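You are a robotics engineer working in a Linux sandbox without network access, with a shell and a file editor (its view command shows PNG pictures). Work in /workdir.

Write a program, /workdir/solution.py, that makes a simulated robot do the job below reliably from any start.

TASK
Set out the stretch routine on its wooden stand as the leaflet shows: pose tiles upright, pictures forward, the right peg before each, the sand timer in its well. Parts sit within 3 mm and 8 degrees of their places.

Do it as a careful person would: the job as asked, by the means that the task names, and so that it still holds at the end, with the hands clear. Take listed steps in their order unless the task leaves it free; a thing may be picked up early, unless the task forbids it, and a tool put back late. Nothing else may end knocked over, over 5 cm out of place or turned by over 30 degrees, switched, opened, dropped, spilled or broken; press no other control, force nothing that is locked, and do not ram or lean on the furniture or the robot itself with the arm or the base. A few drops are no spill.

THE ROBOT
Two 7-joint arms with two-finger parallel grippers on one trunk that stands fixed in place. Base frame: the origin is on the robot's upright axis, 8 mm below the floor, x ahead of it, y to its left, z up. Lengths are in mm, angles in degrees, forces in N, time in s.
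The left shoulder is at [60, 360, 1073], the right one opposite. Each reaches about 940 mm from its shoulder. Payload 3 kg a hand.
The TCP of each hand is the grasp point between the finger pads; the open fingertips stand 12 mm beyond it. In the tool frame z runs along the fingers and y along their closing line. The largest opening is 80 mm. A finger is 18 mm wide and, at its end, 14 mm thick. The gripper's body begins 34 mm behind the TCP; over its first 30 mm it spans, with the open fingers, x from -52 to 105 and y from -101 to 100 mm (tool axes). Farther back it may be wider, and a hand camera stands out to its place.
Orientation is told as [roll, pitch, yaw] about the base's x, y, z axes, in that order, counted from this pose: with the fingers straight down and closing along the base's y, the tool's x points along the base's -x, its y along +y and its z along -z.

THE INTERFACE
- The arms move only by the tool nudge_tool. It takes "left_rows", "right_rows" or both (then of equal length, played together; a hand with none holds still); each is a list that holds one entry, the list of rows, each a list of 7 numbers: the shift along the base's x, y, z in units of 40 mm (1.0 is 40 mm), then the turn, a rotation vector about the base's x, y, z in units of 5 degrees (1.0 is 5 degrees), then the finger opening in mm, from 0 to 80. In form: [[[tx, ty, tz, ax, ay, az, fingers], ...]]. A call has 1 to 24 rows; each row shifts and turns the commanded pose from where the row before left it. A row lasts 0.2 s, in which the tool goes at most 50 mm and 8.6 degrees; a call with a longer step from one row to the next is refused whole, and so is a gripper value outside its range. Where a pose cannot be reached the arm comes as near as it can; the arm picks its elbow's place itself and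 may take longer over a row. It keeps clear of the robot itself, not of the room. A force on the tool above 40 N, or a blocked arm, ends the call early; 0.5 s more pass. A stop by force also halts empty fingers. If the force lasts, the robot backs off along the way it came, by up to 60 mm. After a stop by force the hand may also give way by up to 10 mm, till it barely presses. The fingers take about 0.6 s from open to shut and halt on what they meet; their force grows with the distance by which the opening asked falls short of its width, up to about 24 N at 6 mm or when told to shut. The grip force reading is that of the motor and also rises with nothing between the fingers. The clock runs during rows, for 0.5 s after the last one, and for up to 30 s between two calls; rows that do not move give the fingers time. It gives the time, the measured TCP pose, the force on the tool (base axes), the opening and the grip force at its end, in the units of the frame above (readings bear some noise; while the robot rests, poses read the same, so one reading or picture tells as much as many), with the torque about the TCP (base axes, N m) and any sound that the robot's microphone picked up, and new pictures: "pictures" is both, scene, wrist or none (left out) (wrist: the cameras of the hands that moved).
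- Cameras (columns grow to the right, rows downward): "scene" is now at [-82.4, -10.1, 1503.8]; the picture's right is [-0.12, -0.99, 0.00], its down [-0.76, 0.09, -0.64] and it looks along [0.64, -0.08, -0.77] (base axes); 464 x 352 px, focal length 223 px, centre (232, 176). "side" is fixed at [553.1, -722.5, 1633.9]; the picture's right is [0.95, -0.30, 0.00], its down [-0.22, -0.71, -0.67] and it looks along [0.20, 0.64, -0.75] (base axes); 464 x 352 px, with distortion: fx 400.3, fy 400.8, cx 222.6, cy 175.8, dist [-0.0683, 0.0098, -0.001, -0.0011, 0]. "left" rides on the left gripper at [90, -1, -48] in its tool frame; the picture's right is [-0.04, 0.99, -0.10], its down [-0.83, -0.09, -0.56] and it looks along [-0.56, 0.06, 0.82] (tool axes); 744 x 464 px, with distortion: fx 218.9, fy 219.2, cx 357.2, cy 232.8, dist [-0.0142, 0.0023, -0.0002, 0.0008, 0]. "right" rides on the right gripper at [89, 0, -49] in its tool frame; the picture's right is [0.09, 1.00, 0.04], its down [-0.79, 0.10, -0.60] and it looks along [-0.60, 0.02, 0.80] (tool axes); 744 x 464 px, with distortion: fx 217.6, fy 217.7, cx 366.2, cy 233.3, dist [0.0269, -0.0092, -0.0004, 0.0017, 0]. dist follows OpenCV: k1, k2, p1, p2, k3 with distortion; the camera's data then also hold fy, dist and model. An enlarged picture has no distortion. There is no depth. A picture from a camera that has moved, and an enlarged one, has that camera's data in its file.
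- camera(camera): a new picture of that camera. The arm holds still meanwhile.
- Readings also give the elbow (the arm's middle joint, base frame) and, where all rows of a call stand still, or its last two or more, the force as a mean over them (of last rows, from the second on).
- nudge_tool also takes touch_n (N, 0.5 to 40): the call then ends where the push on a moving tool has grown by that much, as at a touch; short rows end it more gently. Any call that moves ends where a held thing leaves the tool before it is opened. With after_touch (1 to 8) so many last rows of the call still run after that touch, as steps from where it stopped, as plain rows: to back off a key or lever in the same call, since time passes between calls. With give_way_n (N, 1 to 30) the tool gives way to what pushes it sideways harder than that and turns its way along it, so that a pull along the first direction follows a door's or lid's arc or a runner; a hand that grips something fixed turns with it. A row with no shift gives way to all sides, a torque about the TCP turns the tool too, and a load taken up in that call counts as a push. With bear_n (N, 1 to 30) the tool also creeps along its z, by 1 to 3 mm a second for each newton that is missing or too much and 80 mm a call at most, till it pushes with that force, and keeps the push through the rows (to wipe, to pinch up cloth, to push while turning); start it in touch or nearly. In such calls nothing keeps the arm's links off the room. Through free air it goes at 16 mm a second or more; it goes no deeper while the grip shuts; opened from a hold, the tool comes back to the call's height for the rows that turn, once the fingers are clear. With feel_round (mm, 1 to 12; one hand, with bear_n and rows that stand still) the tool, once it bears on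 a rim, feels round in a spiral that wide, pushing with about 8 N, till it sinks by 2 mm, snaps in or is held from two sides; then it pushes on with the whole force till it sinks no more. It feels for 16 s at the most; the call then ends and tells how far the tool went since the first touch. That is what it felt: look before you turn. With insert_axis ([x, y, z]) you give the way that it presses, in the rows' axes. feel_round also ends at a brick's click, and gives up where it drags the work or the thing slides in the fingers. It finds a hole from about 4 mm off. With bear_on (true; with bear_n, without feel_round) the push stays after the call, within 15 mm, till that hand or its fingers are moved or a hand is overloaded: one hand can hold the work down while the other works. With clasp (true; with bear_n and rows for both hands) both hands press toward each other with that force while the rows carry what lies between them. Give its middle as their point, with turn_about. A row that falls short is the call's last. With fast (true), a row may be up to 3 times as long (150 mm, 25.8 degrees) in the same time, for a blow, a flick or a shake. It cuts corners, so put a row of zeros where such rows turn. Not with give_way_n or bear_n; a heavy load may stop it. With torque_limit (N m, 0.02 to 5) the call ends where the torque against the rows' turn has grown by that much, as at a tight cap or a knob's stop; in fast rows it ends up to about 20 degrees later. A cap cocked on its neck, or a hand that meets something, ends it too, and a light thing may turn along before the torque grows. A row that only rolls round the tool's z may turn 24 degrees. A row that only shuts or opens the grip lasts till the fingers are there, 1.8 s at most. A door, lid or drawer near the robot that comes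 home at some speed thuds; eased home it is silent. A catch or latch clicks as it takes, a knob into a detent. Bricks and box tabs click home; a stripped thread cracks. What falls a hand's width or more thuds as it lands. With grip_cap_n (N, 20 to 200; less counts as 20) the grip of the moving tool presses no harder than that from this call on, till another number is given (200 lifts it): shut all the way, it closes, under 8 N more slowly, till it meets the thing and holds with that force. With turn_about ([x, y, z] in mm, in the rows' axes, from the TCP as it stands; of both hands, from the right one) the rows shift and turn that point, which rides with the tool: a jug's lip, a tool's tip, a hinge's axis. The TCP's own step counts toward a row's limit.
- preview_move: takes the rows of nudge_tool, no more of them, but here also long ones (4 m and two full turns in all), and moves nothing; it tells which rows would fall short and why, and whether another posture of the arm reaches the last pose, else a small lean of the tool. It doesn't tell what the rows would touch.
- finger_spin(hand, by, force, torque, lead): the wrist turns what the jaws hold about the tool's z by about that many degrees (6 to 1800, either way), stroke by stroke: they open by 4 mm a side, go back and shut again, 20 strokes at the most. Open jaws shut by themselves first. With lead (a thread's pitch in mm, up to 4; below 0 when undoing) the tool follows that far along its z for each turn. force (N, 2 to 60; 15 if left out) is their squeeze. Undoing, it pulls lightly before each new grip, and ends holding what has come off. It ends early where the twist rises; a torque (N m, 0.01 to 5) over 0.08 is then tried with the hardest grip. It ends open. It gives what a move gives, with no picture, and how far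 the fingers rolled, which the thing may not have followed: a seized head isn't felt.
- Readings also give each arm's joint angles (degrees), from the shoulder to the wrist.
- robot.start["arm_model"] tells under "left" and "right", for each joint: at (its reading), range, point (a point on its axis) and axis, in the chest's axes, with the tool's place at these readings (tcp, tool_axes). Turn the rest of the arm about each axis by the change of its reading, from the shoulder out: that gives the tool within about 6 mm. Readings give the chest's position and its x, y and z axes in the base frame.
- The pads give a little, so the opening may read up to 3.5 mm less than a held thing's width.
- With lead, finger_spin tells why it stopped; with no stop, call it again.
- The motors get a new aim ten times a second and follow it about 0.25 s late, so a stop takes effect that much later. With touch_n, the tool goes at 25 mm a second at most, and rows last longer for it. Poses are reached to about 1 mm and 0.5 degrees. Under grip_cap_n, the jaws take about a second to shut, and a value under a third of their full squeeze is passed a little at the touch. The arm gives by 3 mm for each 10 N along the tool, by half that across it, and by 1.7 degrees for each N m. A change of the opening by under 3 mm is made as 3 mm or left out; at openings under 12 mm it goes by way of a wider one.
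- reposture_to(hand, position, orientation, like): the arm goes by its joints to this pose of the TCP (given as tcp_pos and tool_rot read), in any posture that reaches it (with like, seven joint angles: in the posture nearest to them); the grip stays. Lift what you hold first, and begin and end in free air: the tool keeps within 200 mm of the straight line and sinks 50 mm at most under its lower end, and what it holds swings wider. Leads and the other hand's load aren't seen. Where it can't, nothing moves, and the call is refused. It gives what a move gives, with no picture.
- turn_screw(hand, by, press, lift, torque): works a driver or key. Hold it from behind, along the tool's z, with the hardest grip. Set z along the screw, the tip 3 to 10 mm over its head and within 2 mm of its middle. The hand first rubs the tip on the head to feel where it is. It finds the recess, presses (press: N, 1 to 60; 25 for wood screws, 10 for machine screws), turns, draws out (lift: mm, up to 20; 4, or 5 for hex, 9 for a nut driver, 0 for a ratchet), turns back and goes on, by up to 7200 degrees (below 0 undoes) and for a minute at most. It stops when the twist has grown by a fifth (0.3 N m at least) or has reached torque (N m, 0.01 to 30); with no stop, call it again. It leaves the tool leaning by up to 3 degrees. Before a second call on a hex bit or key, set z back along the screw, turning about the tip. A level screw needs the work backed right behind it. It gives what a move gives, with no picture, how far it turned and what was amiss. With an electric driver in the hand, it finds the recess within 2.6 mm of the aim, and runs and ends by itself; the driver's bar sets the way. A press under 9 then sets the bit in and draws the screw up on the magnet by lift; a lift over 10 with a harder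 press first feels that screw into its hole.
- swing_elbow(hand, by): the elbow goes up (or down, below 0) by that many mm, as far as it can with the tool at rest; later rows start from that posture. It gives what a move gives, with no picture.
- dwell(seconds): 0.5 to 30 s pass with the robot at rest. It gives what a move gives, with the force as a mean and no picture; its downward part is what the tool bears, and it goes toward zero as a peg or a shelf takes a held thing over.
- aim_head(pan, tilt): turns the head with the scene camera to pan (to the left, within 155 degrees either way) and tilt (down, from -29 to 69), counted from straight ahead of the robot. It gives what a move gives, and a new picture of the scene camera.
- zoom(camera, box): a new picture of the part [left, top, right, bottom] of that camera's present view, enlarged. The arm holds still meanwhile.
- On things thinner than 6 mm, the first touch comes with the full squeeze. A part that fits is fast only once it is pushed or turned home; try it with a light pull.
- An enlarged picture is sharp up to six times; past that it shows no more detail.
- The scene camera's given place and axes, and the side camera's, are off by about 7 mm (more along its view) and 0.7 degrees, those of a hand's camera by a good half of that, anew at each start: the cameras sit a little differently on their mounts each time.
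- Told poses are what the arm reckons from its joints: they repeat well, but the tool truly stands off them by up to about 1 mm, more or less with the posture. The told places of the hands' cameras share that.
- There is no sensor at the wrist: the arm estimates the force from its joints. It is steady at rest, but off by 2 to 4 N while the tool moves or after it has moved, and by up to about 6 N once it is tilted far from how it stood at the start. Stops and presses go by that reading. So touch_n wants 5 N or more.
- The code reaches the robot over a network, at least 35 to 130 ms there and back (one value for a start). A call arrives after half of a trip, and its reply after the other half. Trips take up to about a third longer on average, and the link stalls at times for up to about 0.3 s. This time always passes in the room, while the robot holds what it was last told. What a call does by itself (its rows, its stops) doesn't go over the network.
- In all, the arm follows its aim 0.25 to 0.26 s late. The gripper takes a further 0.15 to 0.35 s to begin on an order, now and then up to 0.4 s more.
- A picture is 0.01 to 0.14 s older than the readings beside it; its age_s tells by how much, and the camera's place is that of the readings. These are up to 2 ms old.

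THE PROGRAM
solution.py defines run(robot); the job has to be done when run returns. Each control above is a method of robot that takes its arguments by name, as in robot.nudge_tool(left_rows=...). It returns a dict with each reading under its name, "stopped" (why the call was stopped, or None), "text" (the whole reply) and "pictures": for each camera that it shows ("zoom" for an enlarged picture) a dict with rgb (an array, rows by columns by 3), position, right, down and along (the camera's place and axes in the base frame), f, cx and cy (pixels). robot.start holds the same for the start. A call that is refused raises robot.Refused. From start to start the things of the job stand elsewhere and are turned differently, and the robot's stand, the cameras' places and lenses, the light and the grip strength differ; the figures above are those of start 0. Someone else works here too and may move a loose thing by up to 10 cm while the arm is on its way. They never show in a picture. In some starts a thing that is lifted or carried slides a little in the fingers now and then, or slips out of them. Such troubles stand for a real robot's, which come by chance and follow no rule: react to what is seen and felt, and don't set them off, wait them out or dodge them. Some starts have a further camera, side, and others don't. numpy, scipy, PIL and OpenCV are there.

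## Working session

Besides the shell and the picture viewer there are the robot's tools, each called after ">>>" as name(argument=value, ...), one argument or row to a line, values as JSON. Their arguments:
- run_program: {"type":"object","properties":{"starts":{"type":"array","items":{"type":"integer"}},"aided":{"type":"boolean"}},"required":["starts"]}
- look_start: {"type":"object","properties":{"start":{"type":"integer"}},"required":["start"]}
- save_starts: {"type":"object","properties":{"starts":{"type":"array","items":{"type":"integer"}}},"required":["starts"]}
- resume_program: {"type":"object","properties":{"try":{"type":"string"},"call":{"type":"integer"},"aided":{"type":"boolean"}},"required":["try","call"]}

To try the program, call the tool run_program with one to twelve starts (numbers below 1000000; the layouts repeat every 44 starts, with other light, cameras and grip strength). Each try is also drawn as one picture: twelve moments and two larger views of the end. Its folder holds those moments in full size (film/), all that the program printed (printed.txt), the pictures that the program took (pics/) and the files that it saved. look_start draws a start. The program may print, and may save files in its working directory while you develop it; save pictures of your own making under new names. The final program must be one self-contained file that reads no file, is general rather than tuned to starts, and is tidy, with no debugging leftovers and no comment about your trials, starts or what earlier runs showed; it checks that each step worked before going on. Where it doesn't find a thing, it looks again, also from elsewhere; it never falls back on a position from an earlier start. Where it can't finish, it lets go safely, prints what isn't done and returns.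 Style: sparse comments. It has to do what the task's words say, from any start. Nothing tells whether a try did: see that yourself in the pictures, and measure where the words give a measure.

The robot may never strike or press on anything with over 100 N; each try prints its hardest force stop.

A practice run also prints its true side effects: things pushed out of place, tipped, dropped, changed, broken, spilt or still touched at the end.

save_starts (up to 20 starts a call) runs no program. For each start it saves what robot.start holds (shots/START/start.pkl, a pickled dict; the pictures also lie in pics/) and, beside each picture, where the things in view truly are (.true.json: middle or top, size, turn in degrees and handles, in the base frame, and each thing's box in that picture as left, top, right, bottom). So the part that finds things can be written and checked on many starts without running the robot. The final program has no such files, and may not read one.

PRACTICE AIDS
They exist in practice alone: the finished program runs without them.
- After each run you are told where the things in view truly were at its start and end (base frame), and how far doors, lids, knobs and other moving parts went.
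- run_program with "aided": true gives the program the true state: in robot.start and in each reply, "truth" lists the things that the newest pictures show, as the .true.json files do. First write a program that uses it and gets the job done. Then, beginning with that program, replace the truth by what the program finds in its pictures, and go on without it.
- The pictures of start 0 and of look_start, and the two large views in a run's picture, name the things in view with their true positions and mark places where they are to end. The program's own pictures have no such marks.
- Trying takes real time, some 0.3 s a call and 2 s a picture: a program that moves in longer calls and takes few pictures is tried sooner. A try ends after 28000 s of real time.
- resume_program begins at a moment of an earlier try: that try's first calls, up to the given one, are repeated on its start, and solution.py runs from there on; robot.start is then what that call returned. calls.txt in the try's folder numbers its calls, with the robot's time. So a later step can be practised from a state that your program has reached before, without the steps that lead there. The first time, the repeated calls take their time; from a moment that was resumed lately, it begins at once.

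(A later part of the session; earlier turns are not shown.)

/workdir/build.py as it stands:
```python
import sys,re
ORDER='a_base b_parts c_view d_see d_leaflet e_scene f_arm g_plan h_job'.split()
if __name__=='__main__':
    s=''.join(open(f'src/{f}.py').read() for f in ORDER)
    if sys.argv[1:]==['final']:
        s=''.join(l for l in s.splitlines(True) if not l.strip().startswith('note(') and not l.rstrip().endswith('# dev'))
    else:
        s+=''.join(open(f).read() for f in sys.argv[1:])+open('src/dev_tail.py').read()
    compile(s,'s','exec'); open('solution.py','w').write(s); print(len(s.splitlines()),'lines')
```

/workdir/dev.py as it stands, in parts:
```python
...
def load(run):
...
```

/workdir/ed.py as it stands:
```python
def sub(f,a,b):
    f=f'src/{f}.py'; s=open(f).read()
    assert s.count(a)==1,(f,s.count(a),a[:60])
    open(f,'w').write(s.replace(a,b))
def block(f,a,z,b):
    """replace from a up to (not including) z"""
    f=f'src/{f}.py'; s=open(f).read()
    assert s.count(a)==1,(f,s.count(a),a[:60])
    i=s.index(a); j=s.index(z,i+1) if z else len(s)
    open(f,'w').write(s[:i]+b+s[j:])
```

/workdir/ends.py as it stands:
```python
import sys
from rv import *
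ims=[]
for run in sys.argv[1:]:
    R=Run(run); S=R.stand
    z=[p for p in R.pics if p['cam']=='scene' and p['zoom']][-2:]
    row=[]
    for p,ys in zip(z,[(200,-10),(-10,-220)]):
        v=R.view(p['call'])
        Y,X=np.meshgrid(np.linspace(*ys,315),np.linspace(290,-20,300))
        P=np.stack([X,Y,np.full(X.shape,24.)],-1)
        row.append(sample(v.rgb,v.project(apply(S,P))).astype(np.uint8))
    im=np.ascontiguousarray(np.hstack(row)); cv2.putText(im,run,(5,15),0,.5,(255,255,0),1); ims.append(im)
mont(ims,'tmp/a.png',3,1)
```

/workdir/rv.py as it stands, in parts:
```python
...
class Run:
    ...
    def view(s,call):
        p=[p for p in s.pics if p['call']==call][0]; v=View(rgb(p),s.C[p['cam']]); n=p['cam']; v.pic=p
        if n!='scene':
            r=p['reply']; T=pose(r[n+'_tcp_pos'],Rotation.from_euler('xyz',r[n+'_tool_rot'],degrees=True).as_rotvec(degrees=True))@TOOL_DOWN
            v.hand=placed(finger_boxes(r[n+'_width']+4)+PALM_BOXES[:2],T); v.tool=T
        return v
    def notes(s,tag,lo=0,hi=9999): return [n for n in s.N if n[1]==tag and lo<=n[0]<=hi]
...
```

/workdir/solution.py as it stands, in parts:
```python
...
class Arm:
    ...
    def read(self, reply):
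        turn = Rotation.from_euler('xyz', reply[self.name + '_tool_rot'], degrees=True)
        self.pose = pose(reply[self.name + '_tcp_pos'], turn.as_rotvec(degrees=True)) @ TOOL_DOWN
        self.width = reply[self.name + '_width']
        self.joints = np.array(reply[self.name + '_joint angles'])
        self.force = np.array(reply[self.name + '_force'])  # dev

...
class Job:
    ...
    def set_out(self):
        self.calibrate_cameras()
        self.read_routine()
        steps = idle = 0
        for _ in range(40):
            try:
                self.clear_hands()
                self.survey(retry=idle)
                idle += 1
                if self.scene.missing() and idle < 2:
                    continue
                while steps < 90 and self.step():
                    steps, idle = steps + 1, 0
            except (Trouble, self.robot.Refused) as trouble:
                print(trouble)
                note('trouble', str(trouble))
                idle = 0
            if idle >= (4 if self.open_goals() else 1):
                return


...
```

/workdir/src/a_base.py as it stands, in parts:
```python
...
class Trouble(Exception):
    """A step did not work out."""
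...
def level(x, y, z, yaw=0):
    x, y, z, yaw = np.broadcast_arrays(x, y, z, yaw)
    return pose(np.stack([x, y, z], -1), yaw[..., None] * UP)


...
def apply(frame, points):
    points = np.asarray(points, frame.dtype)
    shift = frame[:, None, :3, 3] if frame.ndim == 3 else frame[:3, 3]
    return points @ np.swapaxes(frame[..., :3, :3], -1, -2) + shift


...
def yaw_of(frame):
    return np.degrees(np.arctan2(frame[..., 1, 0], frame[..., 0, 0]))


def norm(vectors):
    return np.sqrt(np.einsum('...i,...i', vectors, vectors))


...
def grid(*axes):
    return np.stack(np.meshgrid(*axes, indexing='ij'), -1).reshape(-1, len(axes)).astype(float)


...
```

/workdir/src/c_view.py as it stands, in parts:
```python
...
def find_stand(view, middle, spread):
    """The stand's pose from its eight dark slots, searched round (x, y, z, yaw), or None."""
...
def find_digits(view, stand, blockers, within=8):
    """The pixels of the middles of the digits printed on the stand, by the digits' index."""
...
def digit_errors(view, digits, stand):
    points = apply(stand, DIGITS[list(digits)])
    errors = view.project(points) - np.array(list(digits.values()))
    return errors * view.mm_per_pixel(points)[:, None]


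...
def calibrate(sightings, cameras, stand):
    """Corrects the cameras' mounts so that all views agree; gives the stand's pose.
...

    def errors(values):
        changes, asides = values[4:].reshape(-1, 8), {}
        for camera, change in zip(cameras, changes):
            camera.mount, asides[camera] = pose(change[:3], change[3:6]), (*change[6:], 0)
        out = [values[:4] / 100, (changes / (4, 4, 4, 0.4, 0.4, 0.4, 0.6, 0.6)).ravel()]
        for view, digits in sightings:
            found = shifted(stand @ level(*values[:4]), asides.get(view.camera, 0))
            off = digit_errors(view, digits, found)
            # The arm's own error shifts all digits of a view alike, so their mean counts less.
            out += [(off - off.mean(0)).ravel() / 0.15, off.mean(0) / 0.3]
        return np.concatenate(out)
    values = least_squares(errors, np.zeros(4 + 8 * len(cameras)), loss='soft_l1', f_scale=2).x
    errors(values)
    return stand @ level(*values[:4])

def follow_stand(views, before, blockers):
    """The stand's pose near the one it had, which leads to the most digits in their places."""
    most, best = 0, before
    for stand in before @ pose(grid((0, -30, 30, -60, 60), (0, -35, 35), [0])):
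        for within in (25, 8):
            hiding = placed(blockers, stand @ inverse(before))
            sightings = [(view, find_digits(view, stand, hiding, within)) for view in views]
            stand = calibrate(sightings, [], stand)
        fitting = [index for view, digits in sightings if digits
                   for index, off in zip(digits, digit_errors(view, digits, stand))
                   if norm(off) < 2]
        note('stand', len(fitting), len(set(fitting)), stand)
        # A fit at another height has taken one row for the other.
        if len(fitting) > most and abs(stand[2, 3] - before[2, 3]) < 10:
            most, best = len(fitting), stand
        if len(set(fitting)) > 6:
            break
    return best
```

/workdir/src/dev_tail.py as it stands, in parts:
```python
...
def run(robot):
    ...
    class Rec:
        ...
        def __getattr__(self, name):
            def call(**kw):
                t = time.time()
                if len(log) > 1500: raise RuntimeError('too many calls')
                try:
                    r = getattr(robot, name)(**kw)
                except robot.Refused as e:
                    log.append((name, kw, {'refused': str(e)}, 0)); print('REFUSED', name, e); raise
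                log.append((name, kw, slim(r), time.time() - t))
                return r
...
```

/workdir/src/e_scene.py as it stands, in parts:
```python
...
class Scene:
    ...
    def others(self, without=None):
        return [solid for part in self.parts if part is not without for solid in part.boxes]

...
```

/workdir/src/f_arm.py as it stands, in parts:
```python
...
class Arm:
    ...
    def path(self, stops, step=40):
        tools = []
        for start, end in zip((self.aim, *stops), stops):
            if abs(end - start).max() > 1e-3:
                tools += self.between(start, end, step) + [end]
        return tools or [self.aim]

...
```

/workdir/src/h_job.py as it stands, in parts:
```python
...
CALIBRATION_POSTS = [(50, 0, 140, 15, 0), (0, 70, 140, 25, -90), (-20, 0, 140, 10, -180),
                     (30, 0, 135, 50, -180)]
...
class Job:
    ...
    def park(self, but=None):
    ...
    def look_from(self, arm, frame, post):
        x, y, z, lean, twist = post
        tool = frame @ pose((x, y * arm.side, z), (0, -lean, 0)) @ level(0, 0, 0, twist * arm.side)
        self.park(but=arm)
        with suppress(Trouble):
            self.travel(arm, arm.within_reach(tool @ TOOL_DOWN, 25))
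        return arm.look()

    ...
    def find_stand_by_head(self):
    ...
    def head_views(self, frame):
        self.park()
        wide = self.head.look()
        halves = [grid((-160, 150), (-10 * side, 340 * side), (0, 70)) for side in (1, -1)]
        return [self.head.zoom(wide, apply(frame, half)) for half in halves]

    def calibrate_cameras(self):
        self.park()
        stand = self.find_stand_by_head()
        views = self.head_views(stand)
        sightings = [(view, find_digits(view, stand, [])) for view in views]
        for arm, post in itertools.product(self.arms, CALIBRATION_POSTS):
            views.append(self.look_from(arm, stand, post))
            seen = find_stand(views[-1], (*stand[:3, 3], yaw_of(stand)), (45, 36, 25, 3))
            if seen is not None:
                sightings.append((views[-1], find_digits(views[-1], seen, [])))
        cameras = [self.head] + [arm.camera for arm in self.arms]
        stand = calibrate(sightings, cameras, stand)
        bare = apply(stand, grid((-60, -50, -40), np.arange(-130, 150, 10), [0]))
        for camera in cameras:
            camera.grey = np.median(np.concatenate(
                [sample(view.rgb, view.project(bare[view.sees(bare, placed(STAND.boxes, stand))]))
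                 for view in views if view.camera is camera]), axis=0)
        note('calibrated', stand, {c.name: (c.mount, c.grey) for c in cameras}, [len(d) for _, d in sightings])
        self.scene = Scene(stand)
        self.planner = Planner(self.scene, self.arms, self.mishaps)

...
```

```bash
cd /workdir && cp -r src tmp/src_bak7 && cat > tmp/e1.py <<'EOF'
import sys; sys.path.insert(0,'.')
from ed import *
sub('src/c_view.py','''    errors(values)
    return stand @ level(*values[:4])
''','''    errors(values)
    found = stand @ level(*values[:4])
    misfits = [norm(digit_errors(view, digits, found)).mean() for view, digits in sightings]
    if max(misfits, default=0) > 4:
        # The digits in that view have been mistaken for others.
        del sightings[np.argmax(misfits)]
        return calibrate(sightings, cameras, stand)
    return found


def fitting_digits(view, digits, stand):
    errors = digit_errors(view, digits, stand) if digits else []
    return [index for index, off in zip(digits, errors) if norm(off) < 2]
''')
sub('src/c_view.py','''        fitting = [index for view, digits in sightings if digits
                   for index, off in zip(digits, digit_errors(view, digits, stand))
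                   if norm(off) < 2]
''','''        fitting = sum((fitting_digits(view, digits, stand) for view, digits in sightings), [])
''')
EOF
python tmp/e1.py && cat > tmp/t78.py <<'EOF'
import sys,glob; sys.path.insert(0,'.')
import rv
from rv import *
np.set_printoptions(precision=1,suppress=True,linewidth=200)
out={}
for run in sorted(r[5:] for b in sys.argv[2:] for r in glob.glob(f'runs/{b}_*')):
    R=Run(run); c=R.notes('calibrated')[0]
    old={k:R.C[k].mount for k in R.C}
    for k in R.C: R.C[k].mount=np.eye(4)
    cams=[R.C[k] for k in('scene','left','right')]
    V=[R.view(p['call']) for p in R.pics if 0<p['call']<=c[0] and (p['cam']!='scene' or p['zoom'])]
    stand=find_stand(V[-11],(750,0,810,0),(180,220,25,12))
    V=V[-10:]
    S=[(v,find_digits(v,stand,[])) for v in V[:2]]
    for v in V[2:]:
        seen=find_stand(v,(*stand[:3,3],yaw_of(stand)),(45,36,25,3))
        S.append((v,{} if seen is None else find_digits(v,seen,[])))
    s1=calibrate(S,cams,stand); f1=[len(fitting_digits(v,d,s1)) for v,d in S]
    S2=[(v,find_digits(v,s1,[])) for v in V]
    s2=calibrate(S2,cams,s1)
    print(run,''.join(str(len(d)) for v,d in S),''.join(map(str,f1)),''.join(str(len(d)) for v,d in S2),''.join(str(len(fitting_digits(v,d,s2))) for v,d in S2),'d',(s2-R.stand)[:3,3],(s2-s1)[:3,3],'max %.1f'%max(norm(digit_errors(v,d,s2)).max() for v,d in S2 if d),flush=True)
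    for v in V: v.rgb=None; v.pic=None
    out[run]=(stand,[(v.camera.name,v.told,v.focal,v.centre,d) for v,d in S],s2)
pickle.dump(out,open(sys.argv[1],'wb'))
EOF
export OMP_NUM_THREADS=1; (python tmp/t78.py tmp/c1.pkl 023 022 020 > tmp/o1.txt 2>&1 &) ; python tmp/t78.py tmp/c2.pkl 021 019 018 > tmp/o2.txt 2>&1; cat tmp/o1.txt tmp/o2.txt
```

```text
021_start132 397:0/0.00 401:2/0.00 405:0/0.00 426:0/0.00 431:22/0.01 435:-2/0.03 482:8/0.10 487:8/0.07 491:8/0.07 509:0/0.00 513:0/0.00 517:0/0.00 535:0/0.00 538:0/0.00 542:-2/0.01 562:-2/0.02 566:0/0.00 570:-6/0.04 589:-12/0.14 593:-10/0.13 649:-2/0.02 655:2/0.03 659:-10/0.03 678:-8/0.08 683:-4/0.09 687:-4/0.11
017_start103 813:4/0.10 818:12/0.03 822:4/0.10
020_start136 352:0/0.00 356:0/0.00 373:0/0.00 377:0/0.00 381:0/0.00 398:0/0.00 402:0/0.00 406:-24/0.06 423:2/0.00 427:0/0.00 431:0/0.00 448:-26/0.14 451:-26/0.15 455:-16/0.13 472:0/0.00 475:0/0.00 479:2/0.01 499:0/0.00 502:0/0.00 506:0/0.00 524:0/0.00 527:0/0.00 531:0/0.00 547:0/0.00 549:0/0.00 552:0/0.00
021_start132 397:0/0.00 401:2/0.00 405:0/0.00 426:0/0.00 431:22/0.01 435:-2/0.03 482:8/0.10 487:8/0.07 491:8/0.07 509:0/0.00 513:0/0.00 517:0/0.00 535:0/0.00 538:0/0.00 542:-2/0.01 562:-2/0.02 566:0/0.00 570:-6/0.04 589:-12/0.14 593:-10/0.13 649:-2/0.02 655:2/0.03 659:-10/0.03 678:-8/0.08 683:-4/0.09 687:-4/0.11
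017_start103 813:4/0.10 818:12/0.03 822:4/0.10
020_start136 352:0/0.00 356:0/0.00 373:0/0.00 377:0/0.00 381:0/0.00 398:0/0.00 402:0/0.00 406:-24/0.06 423:2/0.00 427:0/0.00 431:0/0.00 448:-26/0.14 451:-26/0.15 455:-16/0.13 472:0/0.00 475:0/0.00 479:2/0.01 499:0/0.00 502:0/0.00 506:0/0.00 524:0/0.00 527:0/0.00 531:0/0.00 547:0/0.00 549:0/0.00 552:0/0.00Traceback (most recent call last):
  File "/workdir/tmp/e1.py", line 3, in <module>
    sub('src/c_view.py','''    errors(values)
    ~~~^^^^^^^^^^^^^^^^^^^^^^^^^^^^^^^^^^^^^^
        return stand @ level(*values[:4])
        ^^^^^^^^^^^^^^^^^^^^^^^^^^^^^^^^^
    ...<12 lines>...
        return [index for index, off in zip(digits, errors) if norm(off) < 2]
        ^^^^^^^^^^^^^^^^^^^^^^^^^^^^^^^^^^^^^^^^^^^^^^^^^^^^^^^^^^^^^^^^^^^^^
    ''')
    ^^^^
  File "/workdir/ed.py", line 2, in sub
    f=f'src/{f}.py'; s=open(f).read()
                       ~~~~^^^
FileNotFoundError: [Errno 2] No such file or directory: 'src/src/c_view.py.py'
```

```bash
cd /workdir && sed -i "s#'src/c_view.py'#'c_view'#" tmp/e1.py && python tmp/e1.py; cat > tmp/t78.py <<'EOF'
import sys,glob; sys.path.insert(0,'.')
import rv
from rv import *
np.set_printoptions(precision=1,suppress=True,linewidth=200)
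out={}
for run in sorted(r[5:] for b in sys.argv[2:] for r in glob.glob(f'runs/{b}_*')):
    R=Run(run); c=R.notes('calibrated')[0]
    old={k:R.C[k].mount for k in R.C}
    for k in R.C: R.C[k].mount=np.eye(4)
    cams=[R.C[k] for k in('scene','left','right')]
    V=[R.view(p['call']) for p in R.pics if 0<p['call']<=c[0] and (p['cam']!='scene' or p['zoom'])]
    stand=find_stand(V[-11],(750,0,810,0),(180,220,25,12))
    V=V[-10:]
    S=[(v,find_digits(v,stand,[])) for v in V[:2]]
    for v in V[2:]:
        seen=find_stand(v,(*stand[:3,3],yaw_of(stand)),(45,36,25,3))
        S.append((v,{} if seen is None else find_digits(v,seen,[])))
    s1=calibrate(S,cams,stand); f1=[len(fitting_digits(v,d,s1)) for v,d in S]
    S2=[(v,find_digits(v,s1,[])) for v in V]
    s2=calibrate(S2,cams,s1)
    print(run,''.join(str(len(d)) for v,d in S),''.join(map(str,f1)),''.join(str(len(d)) for v,d in S2),''.join(str(len(fitting_digits(v,d,s2))) for v,d in S2),'d %.1f %.1f'%(norm((s2-R.stand)[:3,3]),norm((s2-s1)[:3,3])),'max %.1f'%max(norm(digit_errors(v,d,s2)).max() for v,d in S2 if d),flush=True)
    out[run]=(stand,[(v.camera.name,v.told,v.focal,v.centre,d) for v,d in S],s2)
pickle.dump(out,open(sys.argv[1],'wb'))
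EOF
export OMP_NUM_THREADS=1; python tmp/t78.py tmp/c1.pkl 023 022 020 > tmp/o1.txt 2>&1 & python tmp/t78.py tmp/c2.pkl 021 019 > tmp/o2.txt 2>&1; wait; cat tmp/o1.txt tmp/o2.txt
```

```text
020_start132 6474877177 6474877177 6474877177 6474877177 d 0.8 0.0 max 1.6
020_start133 6485878577 6485878577 6485878587 6485878587 d 0.2 0.0 max 1.0
020_start134 6375878187 6375878187 6376878187 6376878187 d 0.1 0.0 max 0.9
020_start135 6284376647 6284076607 6284776647 6284776647 d 0.1 2.8 max 0.6
020_start136 6288875467 6288875467 6288875477 6288875477 d 0.1 0.0 max 0.4
020_start137 6287847483 6287847483 6287857484 6287857484 d 0.4 0.0 max 1.4
020_start138 6288864156 6288864156 6288874156 6288874156 d 0.1 0.0 max 0.7
020_start139 6275656576 6275656576 6275776576 6275776576 d 0.1 0.1 max 0.9
020_start140 6486454287 6486454287 6486474287 6486474287 d 0.1 0.1 max 1.0
020_start141 6484867786 6484867786 6484877786 6484877786 d 0.2 0.1 max 1.1
020_start67 6288868667 6288868667 6287878687 6287878687 d 0.1 0.0 max 0.9
020_start68 6287667186 6287667186 6287657187 6287657187 d 0.4 0.0 max 0.9
022_start150 5445876747 5445876747 5445877747 5445877747 d 0.0 0.1 max 1.2
022_start151 6266748487 6266748487 6267748487 6267748487 d 0.0 0.0 max 0.8
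022_start152 6288877387 6288877387 6288877387 6288877387 d 0.0 0.0 max 0.5
022_start153 6287768486 6287768486 6287768486 6287768486 d 0.0 0.0 max 0.9
023_start154 6487858586 6487858586 6487858587 6487858587 d 0.1 0.1 max 0.8
023_start155 6367777486 6367777486 6377777486 6377777486 d 0.0 0.0 max 1.4
023_start156 6247466676 6247466676 6247466677 6247466677 d 0.0 0.0 max 0.7
023_start157 6313477477 6313477477 6313477487 6313477487 d 0.0 0.0 max 0.8
023_start158 6254824072 6254824072 6254824062 6254824062 d 0.0 0.1 max 0.6
023_start159 6444848487 6444848487 6454858487 6454858487 d 0.0 0.1 max 0.6
023_start160 6486468586 6486068586 6486568586 6486568586 d 12.9 0.4 max 0.9
023_start161 6415675177 6415675177 6315675177 6315675177 d 0.0 0.0 max 1.3
023_start162 6476766485 6476766485 6477776487 6477776487 d 0.0 0.1 max 0.5
023_start163 6384868765 6384868765 6384868786 6384868786 d 0.0 0.0 max 0.5
023_start178 6286878147 6286878147 6286878147 6286878147 d 0.0 0.0 max 1.0
023_start179 6276767287 6276767287 6286777287 6286777287 d 0.2 0.2 max 1.1
019_start29 6287668675 6287668675 6287668675 6287668675 d 0.1 0.0 max 0.5
019_start64 6204448647 6204448647 6286868647 6286868647 d 2.0 0.3 max 1.3
019_start65 6284777677 6284777677 6284777677 6284777677 d 0.0 0.0 max 0.4
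019_start66 6274878687 6274878687 6275878687 6275878687 d 0.2 0.0 max 1.7
019_start67 6287878567 6287878567 6287878587 6287878587 d 0.2 0.1 max 1.2
019_start68 6278667186 6278667186 6277657187 6277657187 d 0.4 0.0 max 0.8
019_start69 6256758485 6256758485 6246868485 6246868485 d 0.2 0.3 max 1.1
019_start70 6275777487 6275777487 6276777487 6276777487 d 0.1 0.0 max 0.8
019_start71 6488878477 6488878477 6488878477 6488878477 d 1.3 0.0 max 0.6
019_start72 6478877177 6478877177 6488878177 6488878177 d 0.3 0.0 max 1.0
019_start73 6288668187 6288668187 6287768187 6287768187 d 0.0 0.0 max 0.4
019_start75 6376858687 6376858687 6376858587 6376858587 d 0.1 0.0 max 0.7
021_start132 6484877177 6484877177 6484878177 6484877177 d 1.0 0.0 max 2.1
021_start133 6484878577 6484878577 6485878587 6485878587 d 0.2 0.0 max 1.2
021_start142 6388868587 6388868587 6388868587 6388868587 d 0.1 0.0 max 0.8
021_start143 6288866477 6288866477 6288866476 6288866476 d 0.1 0.0 max 0.9
021_start144 5243478487 5243478487 5243468487 5243468487 d 0.2 0.0 max 0.9
021_start145 5485874187 5485874187 5485873187 5485873187 d 0.0 0.0 max 0.5
021_start146 6404557677 6404557677 6475777677 6475777677 d 0.1 0.1 max 0.5
021_start147 6387868486 6387868486 6387878486 6387878486 d 0.1 0.0 max 0.5
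021_start148 6275878457 6275878457 6275878467 6275878467 d 0.3 0.0 max 1.6
021_start149 6285777387 6285777387 6285877287 6285877287 d 0.2 0.0 max 0.7
021_start62 6276874447 6276874447 6266874447 6266874447 d 0.1 0.0 max 0.7
021_start64 6300136553 6300136553 6386867567 6386867567 d 0.4 0.5 max 1.3
```

```bash
cd /workdir && cat > tmp/e2.py <<'EOF'
import sys; sys.path.insert(0,'.')
from ed import *
block('h_job','    def calibrate_cameras(self):','        bare = apply(stand, grid((-60','''    def sight_stand(self, posts):
        """The stand's rough pose, and views of it from the head and the posts with their digits."""
        self.park()
        stand = self.find_stand_by_head()
        sightings = [(view, find_digits(view, stand, [])) for view in self.head_views(stand)]
        for arm, post in itertools.product(self.arms, posts):
            view = self.look_from(arm, stand, post)
            seen = find_stand(view, (*stand[:3, 3], yaw_of(stand)), (45, 36, 25, 3))
            sightings.append((view, {} if seen is None else find_digits(view, seen, [])))
        return stand, sightings

    def calibrate_cameras(self):
        cameras = [self.head] + [arm.camera for arm in self.arms]
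        for rise in (0, 20, 40):
            for camera in cameras:
                camera.mount = np.eye(4)
            stand, sightings = self.sight_stand(np.add(CALIBRATION_POSTS, (0, 0, rise, 0, 0)))
            stand, views = calibrate(sightings, cameras, stand), [view for view, _ in sightings]
            sightings = [(view, find_digits(view, stand, [])) for view in views]
            stand = calibrate(sightings, cameras, stand)
            agreeing = Counter(view.camera for view, digits in sightings
                               if len(fitting_digits(view, digits, stand)) >= 2)
            if all(agreeing[camera] >= least for camera, least in zip(cameras, (1, 3, 3))):
                break
        else:
            raise Trouble('the cameras do not agree on where the stand is')
''')
sub('dev_tail','''if len(log) > 1500: raise''','''if len(log) > 1500 or time.time() - t0 > 4200: raise''')
EOF
cat ed.py; python tmp/e2.py; sed -n '/def sight_stand/,/def leaflet_views/p' src/h_job.py | tail -16
cat > tmp/t79.py <<'EOF'
import pickle,glob
for r in sorted(glob.glob('runs/01[89]_*')+glob.glob('runs/02*')):
    try: N=pickle.load(open(r+'/notes.pkl','rb'))
    except: continue
    seated=set(); n=0; mx=0; tot=0; fx=None
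    for x in N:
        if x[1]=='survey': n+=1; tot+=1; mx=max(mx,n)
        if x[1]=='move': fx=(x[7],tuple((x[8][:3,3]/20).round()))
        if x[1]=='put' and x[3] and 'stand' in fx[0] and (x[2],fx[1]) not in seated: seated.add((x[2],fx[1])); n=0
    print(r[5:].replace('_start','/'),tot,mx,end=' | ')
EOF
python tmp/t79.py
```

```text
def sub(f,a,b):
    f=f'src/{f}.py'; s=open(f).read()
    assert s.count(a)==1,(f,s.count(a),a[:60])
    open(f,'w').write(s.replace(a,b))
def block(f,a,z,b):
    """replace from a up to (not including) z"""
    f=f'src/{f}.py'; s=open(f).read()
    assert s.count(a)==1,(f,s.count(a),a[:60])
    i=s.index(a); j=s.index(z,i+1) if z else len(s)
    open(f,'w').write(s[:i]+b+s[j:])
            agreeing = Counter(view.camera for view, digits in sightings
                               if len(fitting_digits(view, digits, stand)) >= 2)
            if all(agreeing[camera] >= least for camera, least in zip(cameras, (1, 3, 3))):
                break
        else:
            raise Trouble('the cameras do not agree on where the stand is')
        bare = apply(stand, grid((-60, -50, -40), np.arange(-130, 150, 10), [0]))
        for camera in cameras:
            camera.grey = np.median(np.concatenate(
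                [sample(view.rgb, view.project(bare[view.sees(bare, placed(STAND.boxes, stand))]))
                 for view in views if view.camera is camera]), axis=0)
        note('calibrated', stand, {c.name: (c.mount, c.grey) for c in cameras}, [len(d) for _, d in sightings])
        self.scene = Scene(stand)
        self.planner = Planner(self.scene, self.arms, self.mishaps)

    def leaflet_views(self):
018/20 2 1 | 018/21 3 1 | 018/22 7 2 | 018/23 3 1 | 018/24 5 3 | 018/25 2 1 | 018/26 2 1 | 018/27 2 1 | 018/28 3 1 | 018/29 2 1 | 018/30 3 1 | 018/31 6 2 | 019/29 2 1 | 019/64 6 3 | 019/65 2 1 | 019/66 2 1 | 019/67 8 4 | 019/68 20 8 | 019/69 2 1 | 019/70 2 1 | 019/71 2 1 | 019/72 2 1 | 019/73 2 1 | 019/75 2 1 | 020/132 1 1 | 020/133 7 4 | 020/134 2 1 | 020/135 2 1 | 020/136 2 1 | 020/137 2 1 | 020/138 3 1 | 020/139 2 1 | 020/140 4 2 | 020/141 2 1 | 020/67 4 1 | 020/68 4 1 | 021/132 4 1 | 021/133 2 1 | 021/142 2 1 | 021/143 4 1 | 021/144 2 1 | 021/145 2 1 | 021/146 3 1 | 021/147 3 2 | 021/148 2 1 | 021/149 2 1 | 021/62 6 2 | 021/64 2 1 | 022/150 10 2 | 022/151 7 2 | 022/152 7 3 | 022/153 5 2 | 023/154 2 1 | 023/155 2 1 | 023/156 2 1 | 023/157 2 1 | 023/158 2 1 | 023/159 2 1 | 023/160 39 10 | 023/161 3 1 | 023/162 2 1 | 023/163 6 2 | 023/178 2 1 | 023/179 2 1 | 
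```

```bash
cd /workdir && python - <<'EOF'
from ed import *
sub('h_job','for _ in range(40):','for _ in range(24):')
EOF
python build.py && python -c "import ast;ast.parse(open('solution.py').read())" && python ends.py 023_start{154,155,156,157,158,159,161,162,163,178,179}
```

```text
1993 lines
```

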